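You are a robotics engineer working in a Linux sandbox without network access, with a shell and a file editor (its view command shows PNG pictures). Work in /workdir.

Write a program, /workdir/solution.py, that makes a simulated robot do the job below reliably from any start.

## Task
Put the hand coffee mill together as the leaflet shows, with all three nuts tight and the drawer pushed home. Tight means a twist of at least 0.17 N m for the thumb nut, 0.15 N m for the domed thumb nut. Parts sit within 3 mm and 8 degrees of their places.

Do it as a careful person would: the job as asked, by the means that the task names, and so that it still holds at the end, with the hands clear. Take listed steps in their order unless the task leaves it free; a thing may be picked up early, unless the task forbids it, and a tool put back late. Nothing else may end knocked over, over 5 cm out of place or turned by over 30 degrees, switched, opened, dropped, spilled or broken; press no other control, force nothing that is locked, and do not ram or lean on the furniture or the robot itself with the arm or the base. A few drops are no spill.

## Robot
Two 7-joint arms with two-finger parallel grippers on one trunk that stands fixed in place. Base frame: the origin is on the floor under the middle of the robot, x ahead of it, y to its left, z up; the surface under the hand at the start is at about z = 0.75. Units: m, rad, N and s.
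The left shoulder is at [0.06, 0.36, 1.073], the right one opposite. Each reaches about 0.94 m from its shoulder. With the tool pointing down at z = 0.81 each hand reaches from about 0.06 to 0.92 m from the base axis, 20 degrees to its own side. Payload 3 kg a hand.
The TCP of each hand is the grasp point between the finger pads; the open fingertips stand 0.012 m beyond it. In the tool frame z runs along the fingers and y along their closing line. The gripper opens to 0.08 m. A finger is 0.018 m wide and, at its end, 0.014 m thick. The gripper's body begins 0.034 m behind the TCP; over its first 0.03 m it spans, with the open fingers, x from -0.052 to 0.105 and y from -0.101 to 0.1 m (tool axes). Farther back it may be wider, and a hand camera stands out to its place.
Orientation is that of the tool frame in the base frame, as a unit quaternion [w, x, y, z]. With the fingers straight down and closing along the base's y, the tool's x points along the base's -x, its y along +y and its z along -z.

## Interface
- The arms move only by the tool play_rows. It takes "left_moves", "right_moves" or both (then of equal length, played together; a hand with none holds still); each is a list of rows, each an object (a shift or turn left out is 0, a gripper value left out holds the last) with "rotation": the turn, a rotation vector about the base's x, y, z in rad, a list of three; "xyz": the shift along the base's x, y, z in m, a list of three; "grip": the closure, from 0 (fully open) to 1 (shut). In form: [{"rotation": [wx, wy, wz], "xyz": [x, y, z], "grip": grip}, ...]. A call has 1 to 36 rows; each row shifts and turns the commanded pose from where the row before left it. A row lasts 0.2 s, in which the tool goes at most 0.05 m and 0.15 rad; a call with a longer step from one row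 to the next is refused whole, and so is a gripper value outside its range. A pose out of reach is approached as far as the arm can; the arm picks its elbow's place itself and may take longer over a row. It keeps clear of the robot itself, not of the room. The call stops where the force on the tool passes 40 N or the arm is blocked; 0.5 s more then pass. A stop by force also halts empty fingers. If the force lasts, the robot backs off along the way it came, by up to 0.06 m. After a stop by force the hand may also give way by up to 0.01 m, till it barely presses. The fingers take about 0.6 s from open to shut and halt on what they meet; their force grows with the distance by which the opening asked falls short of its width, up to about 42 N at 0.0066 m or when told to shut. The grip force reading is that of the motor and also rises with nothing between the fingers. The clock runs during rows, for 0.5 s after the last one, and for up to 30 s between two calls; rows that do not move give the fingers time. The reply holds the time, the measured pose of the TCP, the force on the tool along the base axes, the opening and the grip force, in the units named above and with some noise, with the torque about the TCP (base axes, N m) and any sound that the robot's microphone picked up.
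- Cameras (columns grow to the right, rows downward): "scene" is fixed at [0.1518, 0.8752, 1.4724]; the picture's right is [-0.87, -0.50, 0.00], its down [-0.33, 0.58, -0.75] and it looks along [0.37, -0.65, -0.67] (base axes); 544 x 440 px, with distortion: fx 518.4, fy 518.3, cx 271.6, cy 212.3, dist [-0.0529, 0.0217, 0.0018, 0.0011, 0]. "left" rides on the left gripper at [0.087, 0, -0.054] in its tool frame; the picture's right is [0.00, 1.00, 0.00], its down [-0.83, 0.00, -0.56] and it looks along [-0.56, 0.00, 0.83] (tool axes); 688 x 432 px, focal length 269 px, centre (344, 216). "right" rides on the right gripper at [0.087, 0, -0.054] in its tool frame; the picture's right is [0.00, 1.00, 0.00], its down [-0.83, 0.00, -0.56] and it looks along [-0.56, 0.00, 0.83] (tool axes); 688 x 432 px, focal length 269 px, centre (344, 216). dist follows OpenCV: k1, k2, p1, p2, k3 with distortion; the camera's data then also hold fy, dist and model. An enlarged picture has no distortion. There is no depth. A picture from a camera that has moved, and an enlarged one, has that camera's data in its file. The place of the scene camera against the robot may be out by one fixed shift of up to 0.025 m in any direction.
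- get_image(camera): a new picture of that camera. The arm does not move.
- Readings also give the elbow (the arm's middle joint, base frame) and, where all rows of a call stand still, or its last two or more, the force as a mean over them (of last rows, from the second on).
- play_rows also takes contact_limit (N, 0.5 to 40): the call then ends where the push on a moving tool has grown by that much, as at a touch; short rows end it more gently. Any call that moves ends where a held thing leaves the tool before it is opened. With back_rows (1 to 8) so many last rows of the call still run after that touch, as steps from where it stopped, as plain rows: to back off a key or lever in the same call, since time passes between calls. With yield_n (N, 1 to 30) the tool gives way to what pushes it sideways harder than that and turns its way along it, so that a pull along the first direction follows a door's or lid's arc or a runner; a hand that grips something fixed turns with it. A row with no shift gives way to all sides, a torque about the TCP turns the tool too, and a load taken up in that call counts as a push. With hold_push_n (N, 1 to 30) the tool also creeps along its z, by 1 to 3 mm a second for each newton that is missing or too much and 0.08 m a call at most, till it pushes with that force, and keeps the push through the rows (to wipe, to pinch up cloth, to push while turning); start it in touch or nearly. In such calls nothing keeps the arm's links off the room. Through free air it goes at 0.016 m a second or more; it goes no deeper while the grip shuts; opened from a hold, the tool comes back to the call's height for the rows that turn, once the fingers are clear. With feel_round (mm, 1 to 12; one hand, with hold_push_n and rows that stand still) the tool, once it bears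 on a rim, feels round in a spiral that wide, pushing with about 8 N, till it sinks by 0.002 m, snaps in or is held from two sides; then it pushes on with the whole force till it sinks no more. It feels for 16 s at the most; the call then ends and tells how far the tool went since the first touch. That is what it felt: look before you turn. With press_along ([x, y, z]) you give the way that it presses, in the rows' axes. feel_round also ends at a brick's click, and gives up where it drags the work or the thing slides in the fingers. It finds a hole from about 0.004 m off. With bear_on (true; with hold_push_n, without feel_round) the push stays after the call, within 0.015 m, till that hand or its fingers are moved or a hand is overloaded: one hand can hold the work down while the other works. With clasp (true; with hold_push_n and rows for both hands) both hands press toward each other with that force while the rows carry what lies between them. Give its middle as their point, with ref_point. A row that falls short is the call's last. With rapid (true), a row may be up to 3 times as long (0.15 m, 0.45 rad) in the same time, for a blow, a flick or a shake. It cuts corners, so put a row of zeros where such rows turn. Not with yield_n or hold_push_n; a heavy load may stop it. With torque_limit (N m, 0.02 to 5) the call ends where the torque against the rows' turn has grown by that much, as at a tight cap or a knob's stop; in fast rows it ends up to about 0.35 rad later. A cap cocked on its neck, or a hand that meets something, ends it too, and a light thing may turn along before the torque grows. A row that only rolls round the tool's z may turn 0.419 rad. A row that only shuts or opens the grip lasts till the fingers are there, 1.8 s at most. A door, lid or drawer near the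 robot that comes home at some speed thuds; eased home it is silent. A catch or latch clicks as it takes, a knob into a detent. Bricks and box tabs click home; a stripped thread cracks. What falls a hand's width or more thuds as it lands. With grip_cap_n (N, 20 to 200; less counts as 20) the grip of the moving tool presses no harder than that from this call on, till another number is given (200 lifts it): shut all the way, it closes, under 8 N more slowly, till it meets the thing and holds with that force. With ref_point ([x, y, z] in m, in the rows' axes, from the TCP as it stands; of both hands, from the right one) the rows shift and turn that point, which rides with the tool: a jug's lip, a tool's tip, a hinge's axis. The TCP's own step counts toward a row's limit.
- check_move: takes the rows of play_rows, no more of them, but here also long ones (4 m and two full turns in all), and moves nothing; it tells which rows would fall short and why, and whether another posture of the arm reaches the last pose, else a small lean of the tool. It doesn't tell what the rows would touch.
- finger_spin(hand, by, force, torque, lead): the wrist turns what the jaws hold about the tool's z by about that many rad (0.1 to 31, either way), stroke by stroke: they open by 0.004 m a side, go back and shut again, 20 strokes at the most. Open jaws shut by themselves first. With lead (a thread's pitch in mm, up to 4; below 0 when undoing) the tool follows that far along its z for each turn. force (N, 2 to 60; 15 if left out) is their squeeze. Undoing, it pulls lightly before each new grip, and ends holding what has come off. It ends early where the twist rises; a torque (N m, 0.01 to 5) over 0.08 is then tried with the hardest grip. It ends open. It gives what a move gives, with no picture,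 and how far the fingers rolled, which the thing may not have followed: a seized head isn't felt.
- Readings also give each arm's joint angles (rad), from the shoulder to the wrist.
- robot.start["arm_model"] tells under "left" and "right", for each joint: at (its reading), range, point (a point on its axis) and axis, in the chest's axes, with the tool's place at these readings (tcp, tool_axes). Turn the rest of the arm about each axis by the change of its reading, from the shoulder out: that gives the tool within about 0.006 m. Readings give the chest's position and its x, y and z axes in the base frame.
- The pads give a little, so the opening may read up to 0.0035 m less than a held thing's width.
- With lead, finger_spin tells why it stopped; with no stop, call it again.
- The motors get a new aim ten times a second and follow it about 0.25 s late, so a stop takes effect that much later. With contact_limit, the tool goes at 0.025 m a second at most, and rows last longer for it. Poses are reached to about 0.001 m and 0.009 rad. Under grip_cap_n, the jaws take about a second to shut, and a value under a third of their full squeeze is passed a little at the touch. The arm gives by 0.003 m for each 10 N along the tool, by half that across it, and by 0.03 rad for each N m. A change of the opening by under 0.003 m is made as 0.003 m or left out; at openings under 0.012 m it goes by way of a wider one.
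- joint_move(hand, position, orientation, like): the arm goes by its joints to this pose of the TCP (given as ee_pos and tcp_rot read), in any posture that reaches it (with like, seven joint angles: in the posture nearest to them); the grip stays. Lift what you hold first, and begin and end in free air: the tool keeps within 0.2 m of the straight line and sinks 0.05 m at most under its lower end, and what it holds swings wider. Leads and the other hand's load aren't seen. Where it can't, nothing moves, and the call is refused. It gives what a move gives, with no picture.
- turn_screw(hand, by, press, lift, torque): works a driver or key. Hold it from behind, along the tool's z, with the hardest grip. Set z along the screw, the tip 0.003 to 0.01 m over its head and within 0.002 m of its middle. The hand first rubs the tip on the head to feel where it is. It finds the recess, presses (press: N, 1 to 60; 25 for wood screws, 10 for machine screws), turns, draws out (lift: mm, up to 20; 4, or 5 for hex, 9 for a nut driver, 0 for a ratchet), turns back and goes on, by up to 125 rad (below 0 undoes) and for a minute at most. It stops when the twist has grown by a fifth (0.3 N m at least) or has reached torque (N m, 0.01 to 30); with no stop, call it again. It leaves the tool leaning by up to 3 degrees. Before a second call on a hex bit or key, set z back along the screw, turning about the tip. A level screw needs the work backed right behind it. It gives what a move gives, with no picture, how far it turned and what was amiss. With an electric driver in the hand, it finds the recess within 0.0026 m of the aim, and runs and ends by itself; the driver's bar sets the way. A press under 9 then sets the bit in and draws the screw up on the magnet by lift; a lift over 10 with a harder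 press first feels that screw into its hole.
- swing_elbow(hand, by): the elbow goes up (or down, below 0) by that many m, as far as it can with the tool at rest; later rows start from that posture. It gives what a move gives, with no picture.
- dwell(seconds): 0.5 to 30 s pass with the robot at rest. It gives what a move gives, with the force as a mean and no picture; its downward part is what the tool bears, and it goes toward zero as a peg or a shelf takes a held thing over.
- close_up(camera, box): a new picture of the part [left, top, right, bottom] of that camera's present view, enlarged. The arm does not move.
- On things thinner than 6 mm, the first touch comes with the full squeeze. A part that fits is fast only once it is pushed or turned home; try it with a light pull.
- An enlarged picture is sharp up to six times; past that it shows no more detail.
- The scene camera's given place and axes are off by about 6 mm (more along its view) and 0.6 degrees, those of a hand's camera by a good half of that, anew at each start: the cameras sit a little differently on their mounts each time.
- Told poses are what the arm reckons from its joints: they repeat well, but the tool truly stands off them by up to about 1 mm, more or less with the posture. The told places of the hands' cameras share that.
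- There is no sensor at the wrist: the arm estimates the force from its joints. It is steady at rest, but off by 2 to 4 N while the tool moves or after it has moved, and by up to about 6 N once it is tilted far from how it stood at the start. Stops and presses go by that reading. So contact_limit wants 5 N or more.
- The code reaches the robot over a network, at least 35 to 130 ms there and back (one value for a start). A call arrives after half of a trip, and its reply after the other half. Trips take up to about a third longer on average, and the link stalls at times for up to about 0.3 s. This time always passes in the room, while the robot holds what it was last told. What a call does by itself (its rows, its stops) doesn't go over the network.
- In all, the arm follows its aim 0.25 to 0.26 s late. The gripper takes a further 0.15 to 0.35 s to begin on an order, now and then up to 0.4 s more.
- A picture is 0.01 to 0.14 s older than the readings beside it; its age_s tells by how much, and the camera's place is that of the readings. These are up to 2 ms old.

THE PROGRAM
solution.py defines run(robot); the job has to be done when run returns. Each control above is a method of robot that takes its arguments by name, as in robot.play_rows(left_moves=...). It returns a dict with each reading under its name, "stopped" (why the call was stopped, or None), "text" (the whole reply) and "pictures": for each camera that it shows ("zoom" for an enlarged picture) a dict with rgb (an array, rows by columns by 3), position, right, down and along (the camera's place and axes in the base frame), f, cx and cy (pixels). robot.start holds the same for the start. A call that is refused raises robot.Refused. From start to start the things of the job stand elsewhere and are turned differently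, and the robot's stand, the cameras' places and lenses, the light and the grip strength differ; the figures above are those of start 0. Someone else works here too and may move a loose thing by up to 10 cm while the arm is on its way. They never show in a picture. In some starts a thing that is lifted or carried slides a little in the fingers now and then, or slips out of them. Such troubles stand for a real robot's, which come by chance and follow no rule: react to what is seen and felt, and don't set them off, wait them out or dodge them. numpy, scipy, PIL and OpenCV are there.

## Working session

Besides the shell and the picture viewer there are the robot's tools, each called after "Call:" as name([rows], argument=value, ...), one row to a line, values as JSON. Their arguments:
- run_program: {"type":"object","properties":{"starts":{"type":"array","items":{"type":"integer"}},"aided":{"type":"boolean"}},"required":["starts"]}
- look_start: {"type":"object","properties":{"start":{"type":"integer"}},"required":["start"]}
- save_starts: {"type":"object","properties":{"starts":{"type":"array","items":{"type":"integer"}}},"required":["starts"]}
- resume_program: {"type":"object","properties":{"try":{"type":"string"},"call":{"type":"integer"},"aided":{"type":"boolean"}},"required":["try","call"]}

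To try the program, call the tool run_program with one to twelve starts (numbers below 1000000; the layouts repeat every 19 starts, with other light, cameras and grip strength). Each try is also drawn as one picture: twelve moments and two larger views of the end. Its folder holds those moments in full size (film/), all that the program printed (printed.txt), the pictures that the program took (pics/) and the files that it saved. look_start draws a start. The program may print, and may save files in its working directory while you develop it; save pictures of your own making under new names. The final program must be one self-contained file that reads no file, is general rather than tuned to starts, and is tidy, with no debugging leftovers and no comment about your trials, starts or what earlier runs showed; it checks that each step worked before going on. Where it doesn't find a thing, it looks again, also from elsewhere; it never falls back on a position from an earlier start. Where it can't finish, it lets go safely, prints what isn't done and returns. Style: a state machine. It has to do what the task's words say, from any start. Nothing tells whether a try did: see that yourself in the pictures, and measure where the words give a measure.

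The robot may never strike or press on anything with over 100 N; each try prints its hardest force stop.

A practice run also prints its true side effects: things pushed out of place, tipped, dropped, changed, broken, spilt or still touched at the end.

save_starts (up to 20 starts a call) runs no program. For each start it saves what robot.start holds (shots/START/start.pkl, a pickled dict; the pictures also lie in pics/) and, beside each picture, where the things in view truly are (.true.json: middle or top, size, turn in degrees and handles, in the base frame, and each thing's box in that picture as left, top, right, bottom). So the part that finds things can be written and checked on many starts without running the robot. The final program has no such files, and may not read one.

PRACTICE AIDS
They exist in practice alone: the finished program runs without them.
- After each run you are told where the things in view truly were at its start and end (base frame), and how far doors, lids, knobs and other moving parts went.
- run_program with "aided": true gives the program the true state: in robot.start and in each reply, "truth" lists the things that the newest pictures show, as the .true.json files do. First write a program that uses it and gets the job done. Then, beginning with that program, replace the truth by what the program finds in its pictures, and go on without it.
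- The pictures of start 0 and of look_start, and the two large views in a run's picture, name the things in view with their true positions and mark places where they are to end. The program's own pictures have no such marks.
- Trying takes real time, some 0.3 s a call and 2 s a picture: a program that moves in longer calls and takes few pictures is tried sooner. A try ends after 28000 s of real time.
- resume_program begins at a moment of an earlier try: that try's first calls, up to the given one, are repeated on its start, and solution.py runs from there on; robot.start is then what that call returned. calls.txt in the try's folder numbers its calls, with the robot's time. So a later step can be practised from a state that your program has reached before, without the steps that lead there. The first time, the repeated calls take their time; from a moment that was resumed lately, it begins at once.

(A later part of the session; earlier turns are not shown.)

```bash
cd /workdir; cat dev/g_crew.py
```

```text
# --------------------------------------------------------------------------- getting about and looking

# Where the left camera looks down on the table from: its place, and the hand's heading and lean.
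STATIONS = [*(((0.5, y, 1.2), 0, 0.46) for y in (0.55, 0.27, 0)),
            *(((0.75, y, 1.2), 0.9 * y - 3.1, 0.6) for y in (0, 0.28, 0.56))]
STEPS = (0 * X, -0.07 * X, 0.07 * Y)       # from a station to the places near it that give depth to its view
PERCHES = LID + np.array([-LID, 1, 1, 1, 14, 27, 40])       # the heights at which a fallen part may lie there, mm
TABLE_TOP = np.array([[0.2, -0.3], [1.0, 0.85]])

# How far a pose may be out along and about the base's axes, by what is known of it.
LYING = (0.005, 0.005, 0.001, 0.003, 0.003, 0.08)
ANYHOW = (0.003, 0.003, 0.003, 0.04, 0.04, 0.04)
ROUGHLY = (0.006, 0.006, 0.003, 0.12, 0.12, 0.2)
SEATED = (0.001, 0.001, 0.002, 0.03, 0.03, 0.04)
ON_AXIS = (0.0004, 0.0004, 0.003, 0.01, 0.01, 0.04)
MOUNT = (0.004, 0.004, 0.004, 0.006, 0.006, 0.006)
SAGS = (0.12, 0.27)             # the angles by which a part may well have given way in the fingers
SLIDES = (0.007, 0.014, 0.02)   # and how far it may have slid down in them
BESIDE = [5 * MM * level(angle) for angle in (0.4, 2.5, 4.6)]
DISTINCT, EVIDENT = 0.24, 55 * MM       # see distinctness and evidence
# The share of its edges by which a part is worth a closer look, counts as found, and as found beyond doubt.
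FAINT, SEEN, PLAIN = 0.33, 0.45, 0.62
BETTER = 0.08                   # how much more of them a less likely pose has to show


class NoWay(Setback):
    """An arm cannot get to where it was to go."""


def upright(frame):
    return pose((*frame[:2, 3], TABLE), yaw=yaw_of(frame))


def distinctness(shape, views, frame):
    """How much better the views bear out a shape at a frame than just beside it; one view alone counts for less."""
    beside = [support(laid([shape], views, shifted(frame, step))) for step in BESIDE]
    showing = sum(view.shows(carry(frame, shape.points[::9])).mean() > 0.3 for view in views)
    return (support(laid([shape], views, frame)) - np.mean(beside)) * min(showing / 2, 1)


def evidence(shape, views, frame):
    """The length of the edges that the views show of a shape at a frame, over what they show just beside it."""
    here, *beside = (matches(laid([shape], views, shifted(frame, step))) for step in (0 * X, *BESIDE))
    return (here.sum() - len(here) * np.mean([one.sum() / max(len(one), 1) for one in beside])) * shape.spacing


def best_turn(shape, views, frame, most):
    """The frame turned about its z, by no more than so much, if the views plainly favour that; else the frame."""
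    turns = [frame @ pose(yaw=angle) for angle in np.linspace(-most, most, 145)]
    scores = [(matches(laid([shape], views, one), 0.3 * MM) - 0.3).sum() for one in turns]
    return turns[np.argmax(scores)] if max(scores) > max(*scores[69:76], 0) + 10 else frame


def swung(frame, grip, angles):
    """A part's frame, swung either way by these angles about the line between the pads that grip it."""
    tool = frame @ grip
    return [pivoted(frame, carry(tool, Z * 7 * MM), tool[:3, 1] * angle * side) for angle in angles for side in (1, -1)]


def unlike(part, findings, most):
    """The frames of so many of the first findings, but for those in which a part lies as in an earlier one."""
    frames = []
    for _, frame in findings:
        steps = (inverse(one) @ frame for one in frames)
        if len(frames) < most and not any(np.linalg.norm(step[:3, 3]) < 8 * MM and tilt_of(step) < 0.3 and
                                          abs(wrap(yaw_of(step), 2 * math.pi / part.symmetry)) < 0.3 for step in steps):
            frames.append(frame)
    return frames


def tint_factor(part, views, frame, white):
    """How well the colour at a frame suits a part, from 0 to 1, in the view where it does so best."""
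    if part.tint is None:
        return 1
    tints = [tint for tint in (view.tint(part.shape, frame, white) for view in views) if tint is not None]
    return max((math.exp(-(np.linalg.norm(tint - part.tint) / 0.45) ** 4) for tint in tints), default=0)


class Crew:
    """The two arms at the bench: how they get about, and how they find and measure the parts."""

    def __init__(self, robot):
        self.bench = Bench(Arm(robot, "left"), Arm(robot, "right"))
        self.hold = None
        self.first_views, self.first_seen = [], []      # the views of the first survey, and the parts that it found
        self.opening, self.square, self.ears = opening_shape(), square_shape(), ears_shape()

    # ---- getting about

    def travel(self, arm, goal, opening=None):
        """Takes an arm over everything to a goal: as it is, or with the hand righted, or after a change of posture."""
        hold = self.hold if self.hold and self.hold.arm is arm else None
        other, width = self.bench.other(arm), max(arm.opening, opening or 0)
        cloud = np.vstack([self.bench.cloud(hold and hold.part), other.cloud(other.tool, other.joints, other.opening)])
        for anew, righted in product((False, True), repeat=2):
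            if anew and not righted and arm.solve(arm.aloft(goal)) is not None:
                arm.follow(self.bench.path(arm, arm.course(arm.aloft(arm.tool), 0), width, cloud, hold))
                arm.change_posture(arm.aloft(goal))
            way = self.bench.route(arm, goal, righted, width, cloud, hold)
            if way is None:
                continue
            trail = [arm.tool, *way]
            try:
                arm.follow(way, opening)
            except Blocked:
                self.bench.cruise = min(max(self.bench.cruise, arm.tool[2, 3]) + 0.05, TABLE + 0.35)
                raise
            arm.raise_elbow()
            short = apart(arm.tool, goal)
            if short < 8 * MM:
                return
            arm.retrace(trail)
            if short < 0.06:
                break
        raise NoWay(f"the {arm.side} arm finds no way")

    def park(self, arm):
        """Takes an arm aside. Where both work at the mill, the left one is the upper and has to leave first."""
        if apart(arm.tool, arm.parking) > 0.02:
            if arm is self.bench.right:
                self.park(self.bench.left)
            self.travel(arm, arm.parking)

    def call_in(self, arm):
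        """Makes an arm ready for close work."""
        self.park(self.bench.other(arm))
        if not arm.calibrated:
            self.calibrate(arm, self.circle_case(arm), [self.bench.case.frame])

    # ---- pictures

    def screened(self, view):
        return view.put_behind([(part.shape, part.frame) for part in self.bench.seen()])

    def look(self, arm, part=None, margin=9 * MM):
        """A view from where the hand is, enlarged round a part if one is given."""
        if self.hold:
            self.hold.part.frame = self.hold.arm.tool @ inverse(self.hold.grip)
        return self.screened(arm.look(part and part.corners(margin)))

    def look_from(self, arm, tools, part=None, margin=15 * MM):
        """A view from the first of these tool poses that the arm gets to; None if there is none."""
        for tool in islice(tools, 3):
            with suppress(NoWay, Refused):
                self.travel(arm, tool, SPAN)
                return self.look(arm, part, margin)
        return None

    def tour(self, steps):
        """For each station, the views from these steps beside it."""
        arm, groups = self.bench.left, []
        self.park(self.bench.right)
        for place, heading, lean in STATIONS:
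            tool = stance((0, 0, 0), heading, lean)
            tool = shifted(tool, place - (tool @ CAMERA)[:3, 3])
            groups.append([self.look_from(arm, [shifted(tool, step)]) for step in steps])
        return [group for group in groups if all(group)]

    # ---- the case

    def circle_case(self, arm):
        """Close views of the case from each side that the arm can reach."""
        case, views = self.bench.case, []
        bearing = arm.bearing(case.frame[:3, 3])
        asides = sorted(wrap(yaw_of(case.frame) - bearing + k * math.pi / 2 - 0.7 * arm.handed) for k in range(4))
        for aside in asides[::int(arm.handed)]:
            heading = bearing + aside + 0.7 * arm.handed
            tools = self.bench.viewpoints(arm, carry(case.frame, Z * 0.07), 0.11, heading, (-0.3, 0, 0.3))
            views.append(self.look_from(arm, tools, case))
        return [view for view in views if view]

    def calibrate(self, arm, views, guesses, reach=0.012):
        """Works out together how a camera sits on its hand and where the case stands, near one of some guesses."""
        case = self.bench.case

        def fit(guess):
            def place(numbers):
                frame, mount = nudged(guess, numbers[:6]), nudged(arm.mount, numbers[6:])
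                return [(view, case.shape, inverse(view.told @ mount) @ frame) for view in views]

            numbers, met = adjust(place, np.zeros(12), (0.01, 0.01, 0.0005, 0.001, 0.001, 0.05, *MOUNT), reach)
            return met, nudged(guess, numbers[:6]), nudged(arm.mount, numbers[6:])

        fits = [fit(upright(guess)) for guess in guesses if len(views) > 1]
        met, frame, mount = max(fits, key=lambda entry: entry[0], default=(0, None, None))
        if met < SEEN:
            case.known = False
            raise Setback("the case is not to be seen")
        arm.mount, arm.calibrated = mount, True
        self.bench.note(case, frame)
        for view in views:
            view.camera = view.told @ mount

    def orient_case(self, views):
        """Of the bare case's four sides, finds the one with the drawer's opening."""
        case = self.bench.case
        if self.bench.spindle.mounted:
            return
        frames = [case.frame @ pose(yaw=k * math.pi / 2) for k in range(4)]
        tops = [support(laid([case.shape], views, frame)) for frame in frames[:2]]
        fronts = frames[int(np.argmax(tops))::2]
        self.bench.note(case, max(fronts, key=lambda frame: (matches(laid([self.opening], views, frame)) - 0.3).sum()))

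    def face_case(self, arm, heading):
        """Measures the case with the hand turned about as it will be for its work there."""
        target = carry(self.bench.case.frame, Z * 0.07)
        if self.look_from(arm, self.bench.viewpoints(arm, target, 0.11, heading, (-0.3, 0))):
            self.sight_case(arm)

    def sight_case(self, arm):
        """Measures the case afresh from where the hand is."""
        case, shapes = self.bench.case, [self.bench.case.shape, self.opening]
        view = self.look(arm, case)
        guess = shifted(upright(case.frame), Z * np.clip(case.frame[2, 3] - TABLE, -1.5 * MM, 1.5 * MM))
        for reach in (3 * MM, 12 * MM):
            frame, met = locate(shapes, [view], guess, LYING, reach)
            if met > SEEN:
                self.bench.place_case(frame)
                return
        case.known = False
        raise Setback("the case is not where it was seen")

    def sight_square(self, arm):
        """Measures where the spindle's upper end stands and, if its square is in plain sight, how that is turned;
        tells whether it is."""
        spindle = self.bench.spindle
        guess = pose(carry(self.bench.case.frame @ spindle.entry, Z * SQUARE * MM), yaw=yaw_of(spindle.frame))
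        view = self.screened(arm.look(guess[:3, 3] + 0.018 * np.vstack([np.eye(3), -np.eye(3)])))
        view.screens = [screen for screen in view.screens if screen[0] is not spindle.shape]
        fits = [locate([self.square], [view], guess @ pose(yaw=yaw), (0.002, 0.002, 0.0003, 0, 0, 0.3), 4 * MM)
                for yaw in np.radians((0, 22, 45, 67))]
        frame, met = max(fits, key=lambda fit: fit[1])
        plain = met > PLAIN and view.shows(carry(frame, list(product(*self.square.boxes[0].T)))).mean() > 0.7
        if met > SEEN:
            spindle.frame = pose(frame[:3, 3] - Z * SQUARE * MM, yaw=yaw_of(frame if plain else guess))
        return plain

    # ---- the other parts

    def fit(self, part, views, guess, leeway, reach):
        """Locates a part. The lugs alone show how the ring burr is turned, so they are looked for all round."""
        frame, met = locate([part.shape], views, guess, leeway, reach)
        if part is self.bench.ring:
            turned = best_turn(self.ears, views, frame, math.pi / 2)
            if turned is not frame:
                return locate([part.shape], views, turned, leeway, reach)
        return frame, met

    def match(self, part, view, guesses, leeway, reaches, least=SEEN):
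        """Gives a part the pose that a view bears out near some guesses, the likeliest first; tells if there is one."""
        best = least
        for reach, guess in product(reaches, guesses):
            frame, met = self.fit(part, [view], guess, np.array(leeway) * reach / reaches[0], reach)
            if met > best:
                part.frame, best = frame, met + BETTER
            if best > PLAIN + BETTER / 2:
                break
        return best > least

    def sight(self, arm, part, leeway, near=(), far=()):
        """Measures a part afresh from where the hand is; it may have come to one of some near or far frames."""
        return (self.match(part, self.look(arm, part), [part.frame, *near], leeway, (4 * MM, 10 * MM))
                or bool(far) and self.match(part, self.look(arm), far, ROUGHLY, (8 * MM,), (SEEN + PLAIN) / 2))

    def sight_crank(self, arm):
        """Measures how the mounted crank is turned, if enough of it is in sight."""
        crank = self.bench.crank
        view = self.look(arm, crank, 25 * MM)
        frame, met = locate([crank.shape], [view], best_turn(crank.shape, [view], crank.frame, 0.5),
                            (0.0005, 0.0005, 0.001, 0.01, 0.01, 0.05), 4 * MM)
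        if met > SEEN:
            crank.frame = frame

    def gauge(self):
        """Measures how the held part sits between the fingers, and tells whether it could."""
        arm, part, grip, _ = self.hold
        frame = arm.tool @ inverse(grip)
        near = [*(shifted(frame, -Z * slide) for slide in SLIDES), *swung(frame, grip, SAGS)]
        seen = self.sight(arm, part, ANYHOW, near, swung(frame, grip, np.arange(0.5, 1.9, 0.25)))
        self.hold = self.hold._replace(grip=inverse(part.frame) @ arm.tool)
        return seen

    def fits_in(self, part):
        """A test for whether a part can lie at a frame: on the table top, and neither in nor under anything else."""
        def test(frame):
            solid = carry(frame, part.shape.cloud[::7])
            taller = self.bench.fixed[self.bench.fixed[:, 2] > solid[:, 2].max() + 0.06]
            return ((taken.query(solid[solid[:, 2] > solid[:, 2].min() + 6 * MM])[0] < 3 * MM).mean() < 0.2
                    and (np.linalg.norm((taller - part.middle(frame))[:, :2], axis=1) > 8 * MM).all()
                    and part.middle(frame)[0] > NEAR_EDGE and solid[:, 2].min() > TABLE - 4 * MM)

        taken = cKDTree(np.vstack([np.zeros((1, 3)), *(one.cloud for one in self.bench.seen() if one is not part)]))
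        return test

    def perches(self, places):
        """For each of many places, one of the heights over the table at which a fallen part may lie there."""
        on_lid = np.abs(carry(inverse(self.bench.case.frame), np.pad(places, ((0, 0), (0, 1))))[:, :2]).max(1) < 0.078
        return on_lid * np.resize(PERCHES, len(places)) * MM

    def shortlist(self, part, views, found, leeway, most):
        """The better of some poses found in views from afar, fitted and rated anew, the likeliest first."""
        def rated(score, frame):
            return score * tint_factor(part, views, frame, self.bench.left.white), frame

        free = self.fits_in(part)
        frames = unlike(part, ranked(rated(*entry) for entry in found if free(entry[1])), most)
        fits = filter(free, (locate([part.shape], views, frame, leeway, 6 * MM)[0] for frame in frames))
        return ranked(rated(distinctness(part.shape, views, frame), frame) for frame in fits)

    def spot(self, part, views, most=8, rests=None, area=TABLE_TOP):
        """Where views from afar may show a part on the table, upright or else in some ways of lying."""
        views = [self.screened(view) for view in views]
        found = [entry for rest in rests or part.rests[:1] for entry in scan(views, rest, area)]
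        return self.shortlist(part, views, found, LYING, most)

    def make_out(self, part, views, guesses, reach):
        """The pose within reach of some guesses that views bear out best, and how well; the part may lie in any way."""
        def likely(frame):
            return free(frame) and tint_factor(part, views, frame, self.bench.left.white) > 0.3

        def merit(frame):
            rise = lowest(part.shape, frame) - TABLE
            doubt = 0.25 + 0.05 * (tilt_of(frame) > 0.1) + 0.2 * (4 * MM < rise < 30 * MM) + (not likely(frame))
            return (matches(laid([part.shape], views, frame)) - doubt).sum()

        def best_of(frames):
            fits = (self.fit(part, views, frame, ROUGHLY, 8 * MM) for frame in frames)
            frame, met = max(fits, key=lambda fit: merit(fit[0]))
            return frame, met * likely(frame)

        free, sieve = self.fits_in(part), Sieve(part.shape, views, self.perches)
        frame, _ = best_of([*guesses, *unlike(part, sieve.sift(part.middle(guesses[0]), reach + 0.02, 100000), 8)])
        foot = (*part.middle(frame)[:2], lowest(part.shape, frame))
        round_ones = (shifted(rest.frame, foot) for rest in part.rests if len(rest.yaws) == 1)
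        return best_of([frame, *round_ones, *unlike(part, sieve.sift(part.middle(frame), 6 * MM, 30000), 6)])

    def stands(self, part, frame):
        """An arm that can look closely at a part at a frame, and its viewpoints on two sides of it."""
        target, radius = part.middle(frame), np.ptp(part.shape.bounds, axis=0).max() / 2
        for arm in self.bench.arms:
            headings = arm.bearing(target) + np.array([0.7, -0.9]) * -arm.handed
            sides = [list(islice(self.bench.viewpoints(arm, target, radius, one, (0, 0.3)), 3)) for one in headings]
            if all(sides):
                return arm, sides
        return None

    def examine(self, part, *guesses):
        """Looks whether a part lies near some guesses, first round about and then closely, and takes note of it
        if so; None if no arm can look there."""
        for margin, least in ((70 * MM, FAINT), (15 * MM, SEEN)):
            arm, sides = self.stands(part, guesses[0]) or (None, None)
            if arm is None:
                return None
            self.call_in(arm)
            last, part.frame = part.frame, guesses[0]
            views = [view for view in (self.look_from(arm, tools, part, margin) for tools in sides) if view]
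            frame, met = self.make_out(part, views, guesses, margin) if views else (None, 0)
            part.frame, guesses = last, [frame]
            if met < least or evidence(part.shape, views, frame) < EVIDENT:
                return False
        self.bench.note(part, frame)
        return True

    def confirm(self, part, spots):
        """Examines the likeliest spots till one holds the part; those that were in vain before count for less.
        A distinct one that no arm can look at from two sides is taken on trust."""
        def near(frame, place):
            return np.linalg.norm((part.middle(frame) - place)[:2]) < 15 * MM

        def promise(spot):
            return spot[0] * 0.6 ** sum(near(spot[1], place) for place in part.in_vain)

        spots, looks = sorted((spot for spot in spots if spot[0] > DISTINCT / 2), key=promise, reverse=True), 0
        while spots and looks < 3 and not part.known:
            place = part.middle(spots[0][1])
            there = self.examine(part, *(frame for _, frame in spots if near(frame, place)))
            if there is None and promise(spots[0]) > DISTINCT:
                self.bench.note(part, spots[0][1])
            looks += there is not None
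            spots = [spot for spot in spots if not near(spot[1], place)]
            part.in_vain = () if part.known else (*part.in_vain, place)
        return part.known

    def search(self, part, views, area):
        """Looks for a part in these views, lying in any way on the table or on the mill."""
        spots = self.spot(part, views, 14, part.rests, area)
        round_mill = Sieve(part.shape, views, self.perches).sift(self.bench.case.middle(), 0.16, 300000)
        return self.confirm(part, spots + self.shortlist(part, views, round_mill, ROUGHLY, 12))

    def search_table(self, part, attempt):
        """Looks for a part from all stations; if it has left its first place, only at what has changed since."""
        views = [view for view, in self.tour([STEPS[attempt % len(STEPS)]])]
        for view in views if part in self.first_seen else ():
            view.earlier = min(self.first_views, key=lambda one: apart(one.told, view.told))
            view.earlier.camera = view.earlier.told @ self.bench.left.mount
        return self.search(part, views, TABLE_TOP)

    def search_near(self, part):
        """Looks for a part round the place where it was last."""
        arm, last = self.bench.left, np.array([*part.middle()[:2], TABLE])
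        self.call_in(arm)
        views = self.circle_case(arm) if np.linalg.norm(last - self.bench.case.frame[:3, 3]) < 0.16 else []
        if views:
            self.sight_case(arm)
        for aside, lean in ((0.6, 0.45), (-2.4, 0.6)):
            tool = stance((0, 0, 0), arm.bearing(last) + aside, lean)
            tools = (shifted(tool, last + Z * 0.36 - back * level(arm.bearing(last)) - (tool @ CAMERA)[:3, 3])
                     for back in np.arange(0, 0.3, 0.04))
            views.append(self.look_from(arm, (one for one in tools if self.bench.ease(arm, [one], SPAN, self.bench.cloud()))))
        return self.search(part, [view for view in views if view], last[:2] + [[-0.216], [0.216]])

    def search_entry(self, part):
        """Looks for a part on its way into the mill, if that is where it was last."""
        entry, way = self.bench.nearest_entry(part), self.bench.way(part)
        off = (part.frame - entry)[:3, 3] * (1, 1, 0)
        return (np.linalg.norm(np.cross(off, way)) < 0.025 and np.linalg.norm(off) < 0.07
                and self.examine(part, *(shifted(entry, way * (off @ way + step * MM)) for step in (0, 10, -10, 20))))

    def spot_case(self, far):
        """Finds the case in views from the stations."""
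        arm, case = self.bench.left, self.bench.case
        mill = [part for part in self.bench.parts if part.mounted]
        for part in (case, *mill):
            part.known = False
        groups = [far] if arm.calibrated else [far[:len(far) // 2], far[len(far) // 2:]]    # alike in their errors
        spots = ranked(spot for group in groups for spot in self.spot(case, group, 5))
        for part in mill:
            part.known = True
        if not arm.calibrated:
            self.calibrate(arm, far, [frame for _, frame in spots[:4]])
        elif spots and spots[0][0] > DISTINCT / 2:
            frame, yaw = spots[0][1], yaw_of(case.frame)
            self.bench.note(case, pose(frame[:3, 3], yaw=yaw + wrap(yaw_of(frame) - yaw, math.pi / 2)))
        self.orient_case(far)

    def measure_case(self, far):
        """Measures the case, and the left camera with it, in views from the stations and in close ones."""
        views = [*map(self.screened, far), *self.circle_case(self.bench.left)]
        self.calibrate(self.bench.left, views, [self.bench.case.frame], 6 * MM)
        self.orient_case(views)

    def find_bottles(self, views):
        """Their smooth sides show poorly in a relief, so they are looked for by their shape."""
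        bottle = Part("bottle", bottle_shape(), 4, None, [])
        for score, frame in self.spot(bottle, views, 14):
            foot = carry(frame, bottle.shape.cloud[::9] * (1, 1, 0))
            if score > DISTINCT / 2 and all(covered(foot, one.cloud, 3 * MM).mean() < 0.1 for one in self.bench.seen()):
                self.bench.bottles.append(replace(bottle, shape=bottle_shape(), frame=frame, known=True))

    def survey(self):
        """Finds the parts, the largest first, and the relief of everything else on the table."""
        def reliefs():
            for view in (view for group in groups for view in group):
                view.camera = view.told @ bench.left.mount
            return np.vstack([relief(group) for group in groups])

        bench, groups = self.bench, self.tour(STEPS)
        firsts = [group[0] for group in groups]
        self.spot_case(firsts)
        bench.raise_skyline(reliefs())
        self.measure_case(firsts)
        points = reliefs()
        bench.bottles.clear()
        bench.raise_skyline(points)
        wanted = [part for part in (bench.drawer, bench.hopper, bench.crank, bench.ring, bench.spindle, bench.collar,
                                    *bench.nuts, bench.dome) if not part.known]
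        for part in wanted:
            spots = self.spot(part, firsts)
            if spots and spots[0][0] > DISTINCT:
                bench.note(part, spots[0][1])
        self.find_bottles(firsts)
        bench.raise_skyline(points)
        for part in wanted:
            if not part.known:
                self.confirm(part, self.spot(part, firsts))
        bench.raise_skyline(points)
        if not self.first_views:
            self.first_views, self.first_seen = sum(groups, []), bench.seen()
```

```bash
cd /workdir; cat dev/f_plan.py
```

```text
# --------------------------------------------------------------------------- planning

LEANS = (0, 0.3, -0.3, 0.55, -0.45, 0.8, 0.9)
HOVER = 45 * MM             # how far over a grasp the hand stops to look
RUN_UP = 12 * MM            # how far before the drawer's knob it begins its push
OUTLOOK = 90 * MM           # how far over that place it has both the drawer and the case in view
RISE, CLEAR = 20 * MM, 30 * MM      # how far it rises with a part that it has taken, and from one that it has let go
SKIM = 1.2 * MM             # how near the fingertips go to what a part lies on
LEAST_ROOM, AMPLE_ROOM = 3 * MM, 15 * MM
CAUTIONS = (1, 0.5, 0.2)    # the shares of these margins that are tried in turn
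TO_TAKE, TO_LET_GO = 13 * MM, 9 * MM        # how much wider than a part the fingers open
SCREW_OPENING = 33 * MM
DRAWER_LANE = np.array([[(-48, -234, 5), (48, -64, 60)]]) * MM
FAIR_SWEEP, LEAST_SWEEP = 0.85, 0.3         # of one stroke on a nut, rad
# How the case may wander on the table while the nuts are tightened.
DRIFTS = [np.r_[6 * MM * shift, 0.07 * side * Z] for shift, side in ((X, 1), (-Y, 1), (Y, -1), (-X, -1))]
SHUNT = 25 * MM             # how far the mill is pushed at a time to get at a part beside it
STAND_OFF = 0.1             # from how far the second hand comes in to stop the crank
KNOB_ROOM = 0.5             # and how far round the mill from the crank's knob it has to do so, rad

# A hand's hold on a part: the tool's pose in the part's axes, and the width between the fingers.
Hold = namedtuple("Hold", "arm part grip width")
# A part's way from a hold to a goal, which is its entry on the mill or else a place on the table.
Move = namedtuple("Move", "hold goal fitting")
# A push on a part with the shut fingers, from one tool pose to another.
Shove = namedtuple("Shove", "arm part start end")


def first(findings):
    return next(filter(None, findings), None)


def lowest(shape, frame):
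    return (shape.cloud @ frame[2, :3]).min() + frame[2, 3]


def grasps(part, frame, fitting):
    """The grips on a part that lies at a frame, as (cost, grip, width), the cheapest first."""
    found, floor = [], lowest(part.shape, frame) + SKIM
    for number, pinch in enumerate(part.pinches):
        if fitting and not pinch.fits:
            continue
        if pinch.closings is not None:
            closings = [frame[:3, :3] @ closing for closing in pinch.closings]
        elif abs(frame[2, 2]) > 0.95:
            closings = [frame[:3, :3] @ level(2 * math.pi * k / ROUND) for k in range(ROUND)]
        else:
            closings = [side * unit(np.cross(frame[:3, 2], Z)) for side in (-1, 1)]
        x, y, z = carry(frame, np.array(pinch.centre) * MM)
        for closing, lean, deeper in product(closings, LEANS, (0, 4)):
            tip = z - (pinch.depth + deeper) * MM
            if abs(closing[2]) < 0.3 and not (deeper and (tip < floor - 2 * MM or frame[2, 2] > 0.95)):
                tool = stance((x, y, max(tip, floor) + tip_drop(lean)), math.atan2(-closing[0], closing[1]), lean)
                found.append(((12 * abs(lean) + 0.5 * number) * MM, inverse(frame) @ tool, pinch.width * MM))
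    return sorted(found, key=lambda entry: entry[0])


def rough_grasps(part, frame):
    """Grips from any side on whatever of a part lies between the pads; they only serve to get it out of a corner."""
    cloud = carry(frame, part.shape.cloud)
    x, y, z = cloud.mean(0)
    for lean, k in product(LEANS, range(ROUND)):
        tool = stance((x, y, max(z - 6 * MM, cloud[:, 2].min() + SKIM) + tip_drop(lean)), 2 * math.pi * k / ROUND, lean)
        inside = carry(inverse(tool), cloud)
        across = inside[((inside > FINGER[0, 0]) & (inside < FINGER[0, 1]))[:, ::2].all(1), 1]
        if len(across) and np.ptp(across) < SPAN - TO_LET_GO:
            grip = inverse(frame) @ tool @ pose(Y * (across.min() + across.max()) / 2)
            yield (12 * abs(lean) + 20) * MM + 0.3 * np.ptp(across), grip, np.ptp(across)


def straddles(part, frame, tool, width):
    """Whether the open hand can come down over a part and close on nothing but the place meant."""
    cloud = carry(inverse(tool) @ frame, part.shape.cloud)
    return (gap_to_boxes(cloud, finger_boxes(width + 1.5 * MM), MM) > 0
            and gap_to_boxes(cloud, HULL, 4 * MM) > 2.5 * MM
            and all(gap_to_boxes(cloud - tool[2, :3] * rise, finger_boxes(min(width + TO_TAKE, SPAN)), MM) > 0.3 * MM
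                    for rise in (0, 10 * MM, 25 * MM)))


def toppled(shape, rotation, axis):
    """How a shape that is let go in this orientation comes to lie, rolling about a level axis; None if in doubt."""
    angles = np.radians(np.arange(-120, 121, 2))
    ups = np.array([rotation.T @ turn(-axis * angle) @ Z for angle in angles])
    heights = -((shape.cloud - shape.cloud.mean(0)) @ ups.T).min(0)
    ends = []
    for i in (len(angles) // 2 - 2, len(angles) // 2 + 2):
        while 0 < i < len(angles) - 1 and min(heights[i - 1], heights[i + 1]) < heights[i]:
            i += 1 if heights[i + 1] < heights[i - 1] else -1
        ends.append(angles[i])
    return turn(axis * ends[0]) @ rotation if abs(ends[0] - ends[1]) < 0.05 else None


def covered(points, cloud, margin):
    """Which points lie beside a cloud, seen from above, and not much higher than it."""
    near = cKDTree(cloud[:, :2]).query(points[:, :2], distance_upper_bound=margin)[0] < margin
    return near & (points[:, 2] < cloud[:, 2].max() + 0.06)


def longest_run(flags):
    """The start and the length of the longest run of true flags round a circle."""
    best = (0, 0)
    for start in range(len(flags)):
        length = next((k for k in range(len(flags)) if not flags[(start + k) % len(flags)]), len(flags))
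        best = max(best, (length, start))
    return best[::-1]


class Bench:
    """What is known of the table top, and the ways that the arms can take over it."""

    def __init__(self, left, right):
        self.left, self.right = self.arms = left, right
        self.parts = mill_parts()
        self.case, self.spindle, self.ring, self.hopper, *self.nuts, self.collar, self.crank, self.dome, self.drawer = \
            self.parts
        self.bottles = []
        self.fixed = np.zeros((0, 3))       # everything on the table that is no part of the mill
        self.cruise = 0                     # the least height of a way, raised when a hand has met something unseen
        self.kept_side = math.nan           # the side of the mill that the crank's knob has to leave free
        self.caution = 1                    # see CAUTIONS

    def other(self, arm):
        return self.right if arm is self.left else self.left

    def safest(self, search):
        """The first thing that a search comes up with, under ever smaller margins; None if there is none."""
        for self.caution in CAUTIONS:
            found = first(search())
            if found:
                return found
        self.caution = 1
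        return None

    def bulk(self, part, frame):
        """A cloud over a part. Under the mounted crank it reaches down, as no hand can get past it to go there."""
        cloud = carry(frame, part.shape.cloud)
        drops = (0.04, 0.08) if part is self.crank and frame[2, 3] > TABLE + 0.14 else ()
        return np.vstack([cloud, *(cloud[::3] - Z * drop for drop in drops)])

    def cloud(self, *without):
        there = (part for part in self.parts if part.frame is not None and part not in without)
        return np.vstack([self.fixed, *(self.bulk(part, part.frame) for part in there)])

    def seen(self):
        return [part for part in self.parts + self.bottles if part.known]

    def loose(self):
        return [part for part in self.parts if part.known and not part.mounted and part is not self.case]

    def raise_skyline(self, points):
        """Takes those points of a relief for fixed things that lie on no known part."""
        for part in self.seen():
            points = points[~covered(points, part.cloud, 20 * MM)]
        bottles = (carry(bottle.frame, bottle.shape.cloud * (1.2, 1.2, 1.03)) for bottle in self.bottles)
        self.fixed = np.vstack([skyline(points), *bottles])

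    def note(self, part, frame):
        """Takes note of where a part lies; what was taken for a fixed thing there is that part."""
        if part is self.case:
            self.place_case(frame)
        part.frame, part.known = frame, True
        self.fixed = self.fixed[~covered(self.fixed, part.cloud, 12 * MM)]

    def clear_round(self, part):
        """Forgets the low fixed things that seem to hem a part in: the skyline is coarse, and fingers feel their way."""
        self.fixed = self.fixed[~covered(self.fixed, part.cloud, 35 * MM) | (self.fixed[:, 2] > TABLE + 0.045)]

    def place_case(self, frame):
        for part in self.parts:
            if part.mounted:
                part.frame = frame @ inverse(self.case.frame) @ part.frame
        self.case.frame = frame

    def entries(self, part):
        """The poses, all alike, in which a part can enter the mill."""
        entry, count = self.case.frame @ part.entry, part.symmetry
        if part is self.crank:
            entry, count = pose(entry[:3, 3], yaw=yaw_of(self.spindle.frame)), 4
        return [entry @ pose(yaw=2 * math.pi * k / count) for k in range(count)]

    def nearest_entry(self, part):
        return min(self.entries(part), key=lambda entry: np.linalg.norm(turn_between(part.frame, entry)))

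    def way(self, part):
        return self.case.frame[:3, :3] @ part.way

    def home(self, part):
        """The pose of a part that has been screwed or pushed on from its entry."""
        return shifted(self.case.frame @ part.entry, -self.way(part) * part.rest_of_way * MM)

    def on_way(self, part, frame):
        """The upright pose on a part's way into the mill that is nearest to a frame."""
        place, way = inverse(self.case.frame) @ frame, np.array(part.way)
        position = part.entry[:3, 3] + way * ((place - part.entry)[:3, 3] @ way)
        return self.case.frame @ pose(position, yaw=yaw_of(place))

    def admit(self, part):
        """Counts a part as mounted if it was seen at its entry or on its way home from there, and tells whether so."""
        place = inverse(self.case.frame) @ part.frame
        off, way = place[:3, 3] - part.entry[:3, 3], np.array(part.way)
        beside, short = (9 * MM, 50 * MM) if part is self.drawer else (3 * MM, part.slack + 1 * MM)
        part.mounted = bool(part.known and np.linalg.norm(np.cross(off, way)) < beside and tilt_of(place) < 0.2
                            and -(part.rest_of_way + 3) * MM < off @ way < short)
        if part.mounted:
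            part.done = not part.rest_of_way
            part.frame = shifted(self.on_way(part, part.frame), -self.way(part) * (off @ way if part.done else 0))
        return part.mounted

    # ---- taking and placing

    def ease(self, arm, tools, opening, cloud):
        """A score for the room and the reach of an arm along these tool poses and up from the last of them; None
        if it lacks either."""
        gap, hand = room(tools[0], opening, cloud), carry(tools[0], [0 * Z, WRIST[1]])
        others = (self.other(arm).parking[:3, 3], self.other(arm).pivots[0])
        if gap < self.caution * LEAST_ROOM or cKDTree(hand[:, :2]).query(np.array(others)[:, :2])[0].min() < 0.27:
            return None
        slack = 0.6
        for tool in tools:
            joints = arm.solve(tool)
            if joints is None or arm.forearm_room(joints, cloud) < self.caution * AMPLE_ROOM:
                return None
            slack = min(slack, arm.slack(joints))
        legs = zip(tools, [*tools[1:], shifted(tools[-1], Z * 0.064)])
        lane = (tool for leg in legs for tool in between(*leg, stride=0.0161))
        if any(room(tool, opening, cloud) < self.caution * LEAST_ROOM for tool in lane):
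            return None
        return min(gap, AMPLE_ROOM) + 10 * MM * slack

    def taking(self, hold, frame, cloud):
        tool = frame @ hold.grip
        tried = any(apart(tool, other) < 5 * MM and np.allclose(tool, other, atol=0.2) for other in hold.part.spoilt)
        if tried or not straddles(hold.part, frame, tool, hold.width):
            return None
        return self.ease(hold.arm, [tool, shifted(tool, Z * HOVER)], min(hold.width + TO_TAKE, SPAN), cloud)

    def holds(self, arms, part, cloud, anyhow=False):
        """The holds in which these arms can take a part where it lies, each with its score."""
        grips = [*grasps(part, part.frame, False), *(rough_grasps(part, part.frame) if anyhow else ())]
        for arm, (cost, grip, width) in product(arms, grips):
            hold = Hold(arm, part, grip, width)
            ease = self.taking(hold, part.frame, cloud)
            if ease is not None:
                yield hold, ease - cost

    def landing(self, hold, cloud, scores):
        """The best entry for a held part, with its score; scores keeps what was worked out before."""
        back, best = self.way(hold.part) * hold.part.gates[0] * MM, (None, None)
        for entry in self.entries(hold.part):
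            tool = entry @ hold.grip
            if tool[2, 2] > -0.1 or hold.part is self.crank and abs(wrap(yaw_of(entry) - self.kept_side)) < KNOB_ROOM + 0.1:
                continue
            key = (hold.arm.side, *np.round(tool[:3] * [30, 30, 30, 1000]).astype(int).flat)
            if key not in scores:
                tools = [shifted(tool, way) for way in (0 * Z, Z * CLEAR, back + Z * CLEAR, back)]
                scores[key] = self.ease(hold.arm, tools, hold.width + TO_LET_GO, cloud)
            if scores[key] is not None and (best[0] is None or scores[key] > best[0]):
                best = scores[key], entry
        return best

    def direct(self, arm, part, frame, scores, any_will_do=False):
        """The best move that takes a part from a frame straight onto the mill, if there is one."""
        cloud, best = self.cloud(part), (-math.inf, None)
        for cost, grip, width in grasps(part, frame, True):
            if 2 * (AMPLE_ROOM + 6 * MM) - cost <= best[0] or (any_will_do and best[1]):
                break
            hold = Hold(arm, part, grip, width)
            there, entry = self.landing(hold, cloud, scores)
            here = None if there is None else self.taking(hold, frame, cloud)
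            if here is not None:
                swing = abs(wrap(heading_of(entry @ grip) - heading_of(frame @ grip)))
                best = max(best, (here + there - cost - 0.3 * MM * swing, Move(hold, entry, True)), key=lambda e: e[0])
        return best[1]

    def free_spots(self, near, cloud):
        """A few places on the table, well apart, with much room about them and not far from a point."""
        grid = np.array(list(product(np.arange(0.38, 0.72, 0.02), np.arange(-0.1, 0.66, 0.02))))
        gaps = cKDTree(cloud[:, :2]).query(grid)[0]
        spots = []
        for i in np.argsort(0.12 * np.linalg.norm(grid - near[:2], axis=1) - np.minimum(gaps, 0.16)):
< truncated lines 283-373 >
...     return move

    def hindrances(self, part):
        """The loose parts but for which a part could be moved onward."""
        near = {other: other.frame for other in self.loose() if other is not part
                and min(np.linalg.norm(other.middle() - one.middle()) for one in (part, self.case)) < 0.25}
        for other in near:
            other.frame = None
        move = near and self.onward(part)
        for other, frame in near.items():
            other.frame = frame
        return [other for other in near if move and (self.taking(move.hold, part.frame, other.cloud) is None
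                                                     or move.fitting and not self.landing(move.hold, other.cloud, {})[0])]

    def moves(self, part):
        """Moves that serve to bring a part to its place, the better kinds first; None for a kind that has none."""
        if self.caution == CAUTIONS[-1]:
            self.clear_round(part)
        if part in (self.spindle, self.hopper):
            yield from (self.aside(other) for other in self.loose() if other is not part and self.barred(other, other))
        yield self.onward(part)
        yield from map(self.aside, self.hindrances(part))
        place = part.middle()
        if self.caution < 1 and np.linalg.norm(self.free_spots(place, self.cloud(part))[0] - place[:2]) > 0.05:
            yield self.aside(part)

    def strokes(self, part, own, cloud, aim, shift):
        """The shoves by which shut fingers, and no more of the hand, move a part with its own cloud by a shift."""
        for lean, arm, heading in product(LEANS, self.arms, np.arange(12) * math.pi / 6):
            tool = stance(aim + Z * tip_drop(lean), heading, lean)
            starts = (shifted(tool, -unit(shift) * back) for back in np.arange(0.012, 0.13, 0.004))
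            start = next((one for one in starts if gap_to_boxes(carry(inverse(one), own), finger_boxes(0)) > 4 * MM), None)
            if start is not None and gap_to_boxes(carry(inverse(start), own), HULL) > 10 * MM:
                end = shifted(start, shift + unit(shift) * 5 * MM)
                if (self.ease(arm, [start, shifted(start, Z * HOVER)], 0, np.vstack([cloud, own]))
                        and self.ease(arm, [start, end], 0, cloud)):
                    yield Shove(arm, part, start, end)

    def mill_shoves(self, part):
        """Shoves that push the mill, by the edge of its top, away from a part on the table that it hems in."""
        frame, mill = self.case.frame, [self.case, *(one for one in self.parts if one.mounted)]
        x, y, _ = carry(inverse(frame), part.middle())
        way = -level(yaw_of(frame) + round(2 * math.atan2(y, x) / math.pi) * math.pi / 2)
        ahead = carry(inverse(shifted(frame, way * SHUNT)), self.fixed)
        if (lowest(part.shape, part.frame) < TABLE + 5 * MM and gap_to_boxes(ahead, self.case.shape.bounds[None]) > 5 * MM
                and any(self.holds(self.arms, part, self.cloud(part, *mill)))
                and not any(self.holds(self.arms, part, self.cloud(part)))):
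            yield from self.strokes(self.case, np.vstack([self.bulk(one, one.frame) for one in mill]), self.cloud(*mill),
                                    carry(frame, Z * (LID - 14) * MM) - way * 0.07, way * SHUNT)

    def shoves(self, part):
        """Shoves that get a part free of the mill, or else push its upper half: toward a free place, across its
        length, and so as to tip it onto its foot."""
        yield from self.mill_shoves(part)
        own, cloud = part.cloud, self.cloud(part)
        foot, top = own[:, 2].min(), own[:, 2].max()
        aim = np.array([*own[own[:, 2] > (foot + top) / 2, :2].mean(0), (foot + top) / 2 - 2 * MM])
        wish = 0.04 * unit(np.array([*self.free_spots(aim, cloud)[0], aim[2]]) - aim) - (top - foot) * part.frame[:3, 2]
        length, beside = (0.045 if foot < TABLE + 0.02 else 0.02), cKDTree(cloud[cloud[:, 2] > foot + 5 * MM])
        for way in sorted(map(level, np.arange(16) * math.pi / 8), key=lambda way: -way @ wish - np.ptp(own @ np.cross(Z, way))):
            gaps = [beside.query(own + way * share * length)[0].min() for share in (0, 0.5, 1)]
            if min(gaps) >= min(gaps[0] - 1 * MM, 10 * MM):
                yield from self.strokes(part, own, cloud, aim, way * length)

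    # ---- screwing and pushing

    @staticmethod
    def screw_tool(part, position, heading):
        pinch = part.pinches[0]
        return stance(position + Z * ((pinch.centre[2] - pinch.depth) * MM + tip_drop(0)), heading)

    def window(self, part, cloud, least, need=6 * MM):
        """The heading at which a stroke on a nut begins and how far it can go from there; None if too little."""
        home, step, flags, need = self.home(part)[:3, 3], 2 * math.pi / 42, [], self.caution * need
        for k in range(42):
            tool = self.screw_tool(part, home, -k * step)
            joints = self.left.solve(tool) if room(tool, SCREW_OPENING, cloud) > need else None
            flags.append(joints is not None and self.left.forearm_room(joints, cloud) > 0.7 * need)
        start, length = longest_run(flags)
        sweep = min((length - 1) * step, 1.8)
        return (-(start + (length - 1) / 2) * step + sweep / 2, sweep) if sweep > least else None

    def brakes(self, cloud, least=FAIR_SWEEP):
        """Poses in which the right hand's shut fingers stand in the way of the crank's knob, each with its side
        of the mill and the domed nut's window beside that hand."""
        centre = carry(self.case.frame, Z * 0.168)
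        towards = self.right.bearing(centre) + math.pi
        for aside, lean in product((0, 0.3, -0.3, 0.6, -0.6, 0.9, -0.9, 1.2), (-1.0, -1.2, -0.8)):
            side = towards + aside
            tool = stance(centre + 0.085 * level(side) + Z * tip_drop(lean), side + math.pi, lean)
            if self.ease(self.right, [tool, tool @ pose(-Z * STAND_OFF)], 0, cloud):
                other = self.right.cloud(tool, self.right.solve(tool), 0)
                other = other[other[:, 2] > centre[2] + 0.02]
                window = self.window(self.dome, np.vstack([cloud, other]), least, 22 * MM)
                if window:
                    yield tool, side, *window

    def pusher(self, cloud):
        """An arm, and the pose in which its shut fingers touch the knob of the drawer when that is home."""
        knob = self.home(self.drawer) @ pose(DRAWER_KNOB)
        back = self.way(self.drawer) * (self.drawer.rest_of_way * MM + RUN_UP)
        for arm, lean in product((self.left, self.right), (-0.45, 0.85)):
            tool = stance((0, 0, 0), -math.copysign(math.pi / 2, lean), lean)
            tool = knob @ shifted(tool, -carry(tool, (math.copysign(9.3, lean) * MM, 0, 12 * MM)))
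            if self.ease(arm, [tool, shifted(tool, back), shifted(tool, back + Z * OUTLOOK)], 0, cloud):
                return arm, tool
        return None

    # ---- the case's place

    def can_land(self, part):
        """Whether some hold on the upright part would bring it onto the mill when its turn comes."""
        cloud, upright, scores = self.built(part), pose(Z * TABLE), {}
        return any(self.landing(Hold(arm, part, grip, width), cloud, scores)[0] for arm in self.arms
                   for _, grip, width in grasps(part, upright, True) if straddles(part, upright, upright @ grip, width))

    def workable(self, frame, *leaving):
        """Whether every later step has room and is within reach with the case at this frame, once some parts are
        leaving its way."""
        if gap_to_boxes(carry(inverse(frame), self.fixed), DRAWER_LANE) < 4 * MM:
            return False
        before, self.case.frame = self.case.frame, frame
        answer = (all(self.window(nut, self.built(nut), FAIR_SWEEP) for nut in self.nuts)
                  and self.pusher(self.built(self.drawer)) and any(self.brakes(self.built(self.crank)))
                  and all(self.can_land(part) for part in (self.drawer, self.ring, self.hopper))
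                  and not any(self.barred(part, self.spindle) for part in self.loose() if part not in leaving))
        self.case.frame = before
        return bool(answer)

    def roomy(self, frame, margin, *leaving):
        """Whether the case's place stays workable however the case may wander, with this margin."""
        return all(self.workable(nudged(frame, margin * drift), *leaving) for drift in (np.zeros(6), *DRIFTS))

    def shunts(self):
        """Places to which the bare case can go without passing over a fixed thing, each with the loose parts that
        lie in its way; the least troublesome first."""
        start, loose = self.case.frame, self.loose()
        outline = self.case.shape.cloud[self.case.shape.cloud[:, 2] == 0]
        outline = outline[np.abs(outline).max(1) > 0.07][::2]
        clouds = [self.fixed, *(part.cloud for part in loose)]
        owners = np.repeat(np.arange(len(clouds) + 1), [*map(len, clouds), 1])
        tree, found = cKDTree(np.vstack(clouds)[:, :2]), []
        for x, y, swing in product(*start[:2, 3, None] + np.arange(-0.3, 0.31, 0.03), np.radians(range(-180, 180, 15))):
            if x > 0.38 and 0 < y < 0.5:
                goal = pose((x, y, TABLE), yaw=yaw_of(start) + swing)
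                cost = apart(start, goal) + 0.06 * abs(swing)
                swept = np.vstack([carry(frame, outline) for frame in between(start, goal, swing, 0.015)])[:, :2]
                met = {*owners[tree.query(swept, distance_upper_bound=8 * MM)[1]],
                       *owners[tree.query(swept[-len(outline):], distance_upper_bound=22 * MM)[1]]}
                if 0 not in met:
                    in_way = [part for i, part in enumerate(loose) if i + 1 in met]
                    found.append((cost + 0.15 * len(in_way), goal, in_way))
        return [entry[1:] for entry in sorted(found, key=lambda entry: entry[0])]

    def relocation(self):
        """The next move that serves to bring the bare case to a workable place."""
        case, cloud = self.case, self.cloud(self.case)
        holds = [hold for hold, _ in islice(self.holds([self.left], case, cloud), 8)]
        for goal, in_way in self.shunts():
            if not self.roomy(goal, 1.3, *in_way):
                continue
            for hold in holds:
                tool = goal @ hold.grip
                if self.ease(self.left, [tool, shifted(tool, Z * HOVER)], hold.width + TO_LET_GO, cloud):
                    lane = (carry(frame, case.shape.cloud) for frame in between(case.frame, goal))
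                    move = self.aside(in_way[0], *lane) if in_way else Move(hold, goal, False)
                    if move:
                        return move
                    break
        return None

    # ---- ways through the air

    def viewpoints(self, arm, target, radius, heading, leans):
        """Tool poses near a heading whose camera has the ball of this radius round a target in plain sight."""
        cloud = self.cloud()
        around = cloud[np.linalg.norm(cloud - target, axis=1) > radius + 0.02]
        for aside, lean in product(sorted(np.arange(-8, 8) * math.pi / 8, key=abs), leans):
            for distance in 1.2 * radius + np.array([0.15, 0.21, 0.28]):
                tool = stance((0, 0, 0), heading + aside, lean)
                tool = shifted(tool, target - carry(tool @ CAMERA, Z * distance))
                if (gap_to_rod(around, target, (tool @ CAMERA)[:3, 3], 4 * MM) > 0
                        and room(tool, SPAN, cloud, 1) > 22 * MM and self.ease(arm, [tool], SPAN, cloud)):
                    yield tool
                    break

    @staticmethod
    def passable(tool, opening, cloud, hold):
        """Whether a hand and its load, if any, keep well clear of the table and of a cloud."""
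        if room(tool, opening, cloud, 1) < (AMPLE_ROOM if hold else 22 * MM):
            return False
        if hold is None:
            return tool[2, 3] > TABLE + 0.035
        frame, shape = tool @ inverse(hold.grip), hold.part.shape
        return (lowest(shape, frame) > TABLE + 12 * MM
                and gap_to_boxes(carry(inverse(frame), cloud), shape.bounds[None]) > 12 * MM)

    def path(self, arm, course, opening, cloud, hold):
        """A course, raised so that it leads a hand over everything; a load is kept low."""
        start, *_, goal = poses = [arm.tool, *course]
        heights = [max(min(start[2, 3], goal[2, 3]) if hold else tool[2, 3], self.cruise) for tool in poses]
        for i, tool in enumerate(poses):
            while heights[i] < TABLE + 0.5 and not self.passable(at_height(tool, heights[i]), opening, cloud, hold):
                heights[i] += 0.008
        heights = np.array([max(heights[max(i - 1, 0):i + 2]) for i in range(len(poses))])
        heights[[0, -1]] = np.maximum(heights[[0, -1]], (start[2, 3], goal[2, 3]))
        heights = np.minimum(np.maximum.accumulate(heights), np.maximum.accumulate(heights[::-1])[::-1])
        raised = [arm.within_reach(at_height(tool, z), start, goal) for tool, z in zip(poses, heights)]
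        way = [start]
        for tool in (*raised, goal):
            if not np.allclose(tool, way[-1], atol=1e-5):
                way += between(way[-1], tool, stride=0.045 if len(way) > 1 else 0.02)
        return way[1:]

    def detours(self, hold, goal):
        """Tool poses beside the mill, if the straight way to a goal off its axis would lead a load over it."""
        centre, cloud = self.case.frame[:3, 3] * (1, 1, 0), self.cloud(hold.part)
        start, end = (hold.part.middle(tool @ inverse(hold.grip)) * (1, 1, 0) - centre for tool in (hold.arm.tool, goal))
        radius = min(np.linalg.norm(start), np.linalg.norm(end), 0.17) - 0.02
        if radius > 0.03 and gap_to_rod(np.zeros((1, 3)), start, end, radius) < 0:
            side = unit(unit(start) + unit(end))
            for way, out, rise in product((side, -side), (0.06, 0.09), (0.01, 0.04)):
                beside = shifted(goal, way * (radius + out) - end + Z * rise)
                if (beside[0, 3] > NEAR_EDGE + 0.1 and self.passable(beside, hold.width, cloud, hold)
                        and self.ease(hold.arm, [beside], hold.width, cloud)):
                    yield beside

    def route(self, arm, goal, righted, opening, cloud, hold):
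        """A path that the arm can follow in a good posture, turning either way round; None if there is none."""
        short = wrap(heading_of(goal) - heading_of(arm.tool))
        for swing in (short, short - math.copysign(2 * math.pi, short)):
            course = arm.course(goal, swing, righted)
            if arm.track(course):
                way = self.path(arm, course, opening, cloud, hold)
                track = arm.track(way)
                if (track and arm.droop(track[-1]) < 0.7 and abs(track[-1][2]) < 1.1
                        and all(arm.forearm_room(joints, cloud) > 0 for joints in track)):
                    return way
        return None
```

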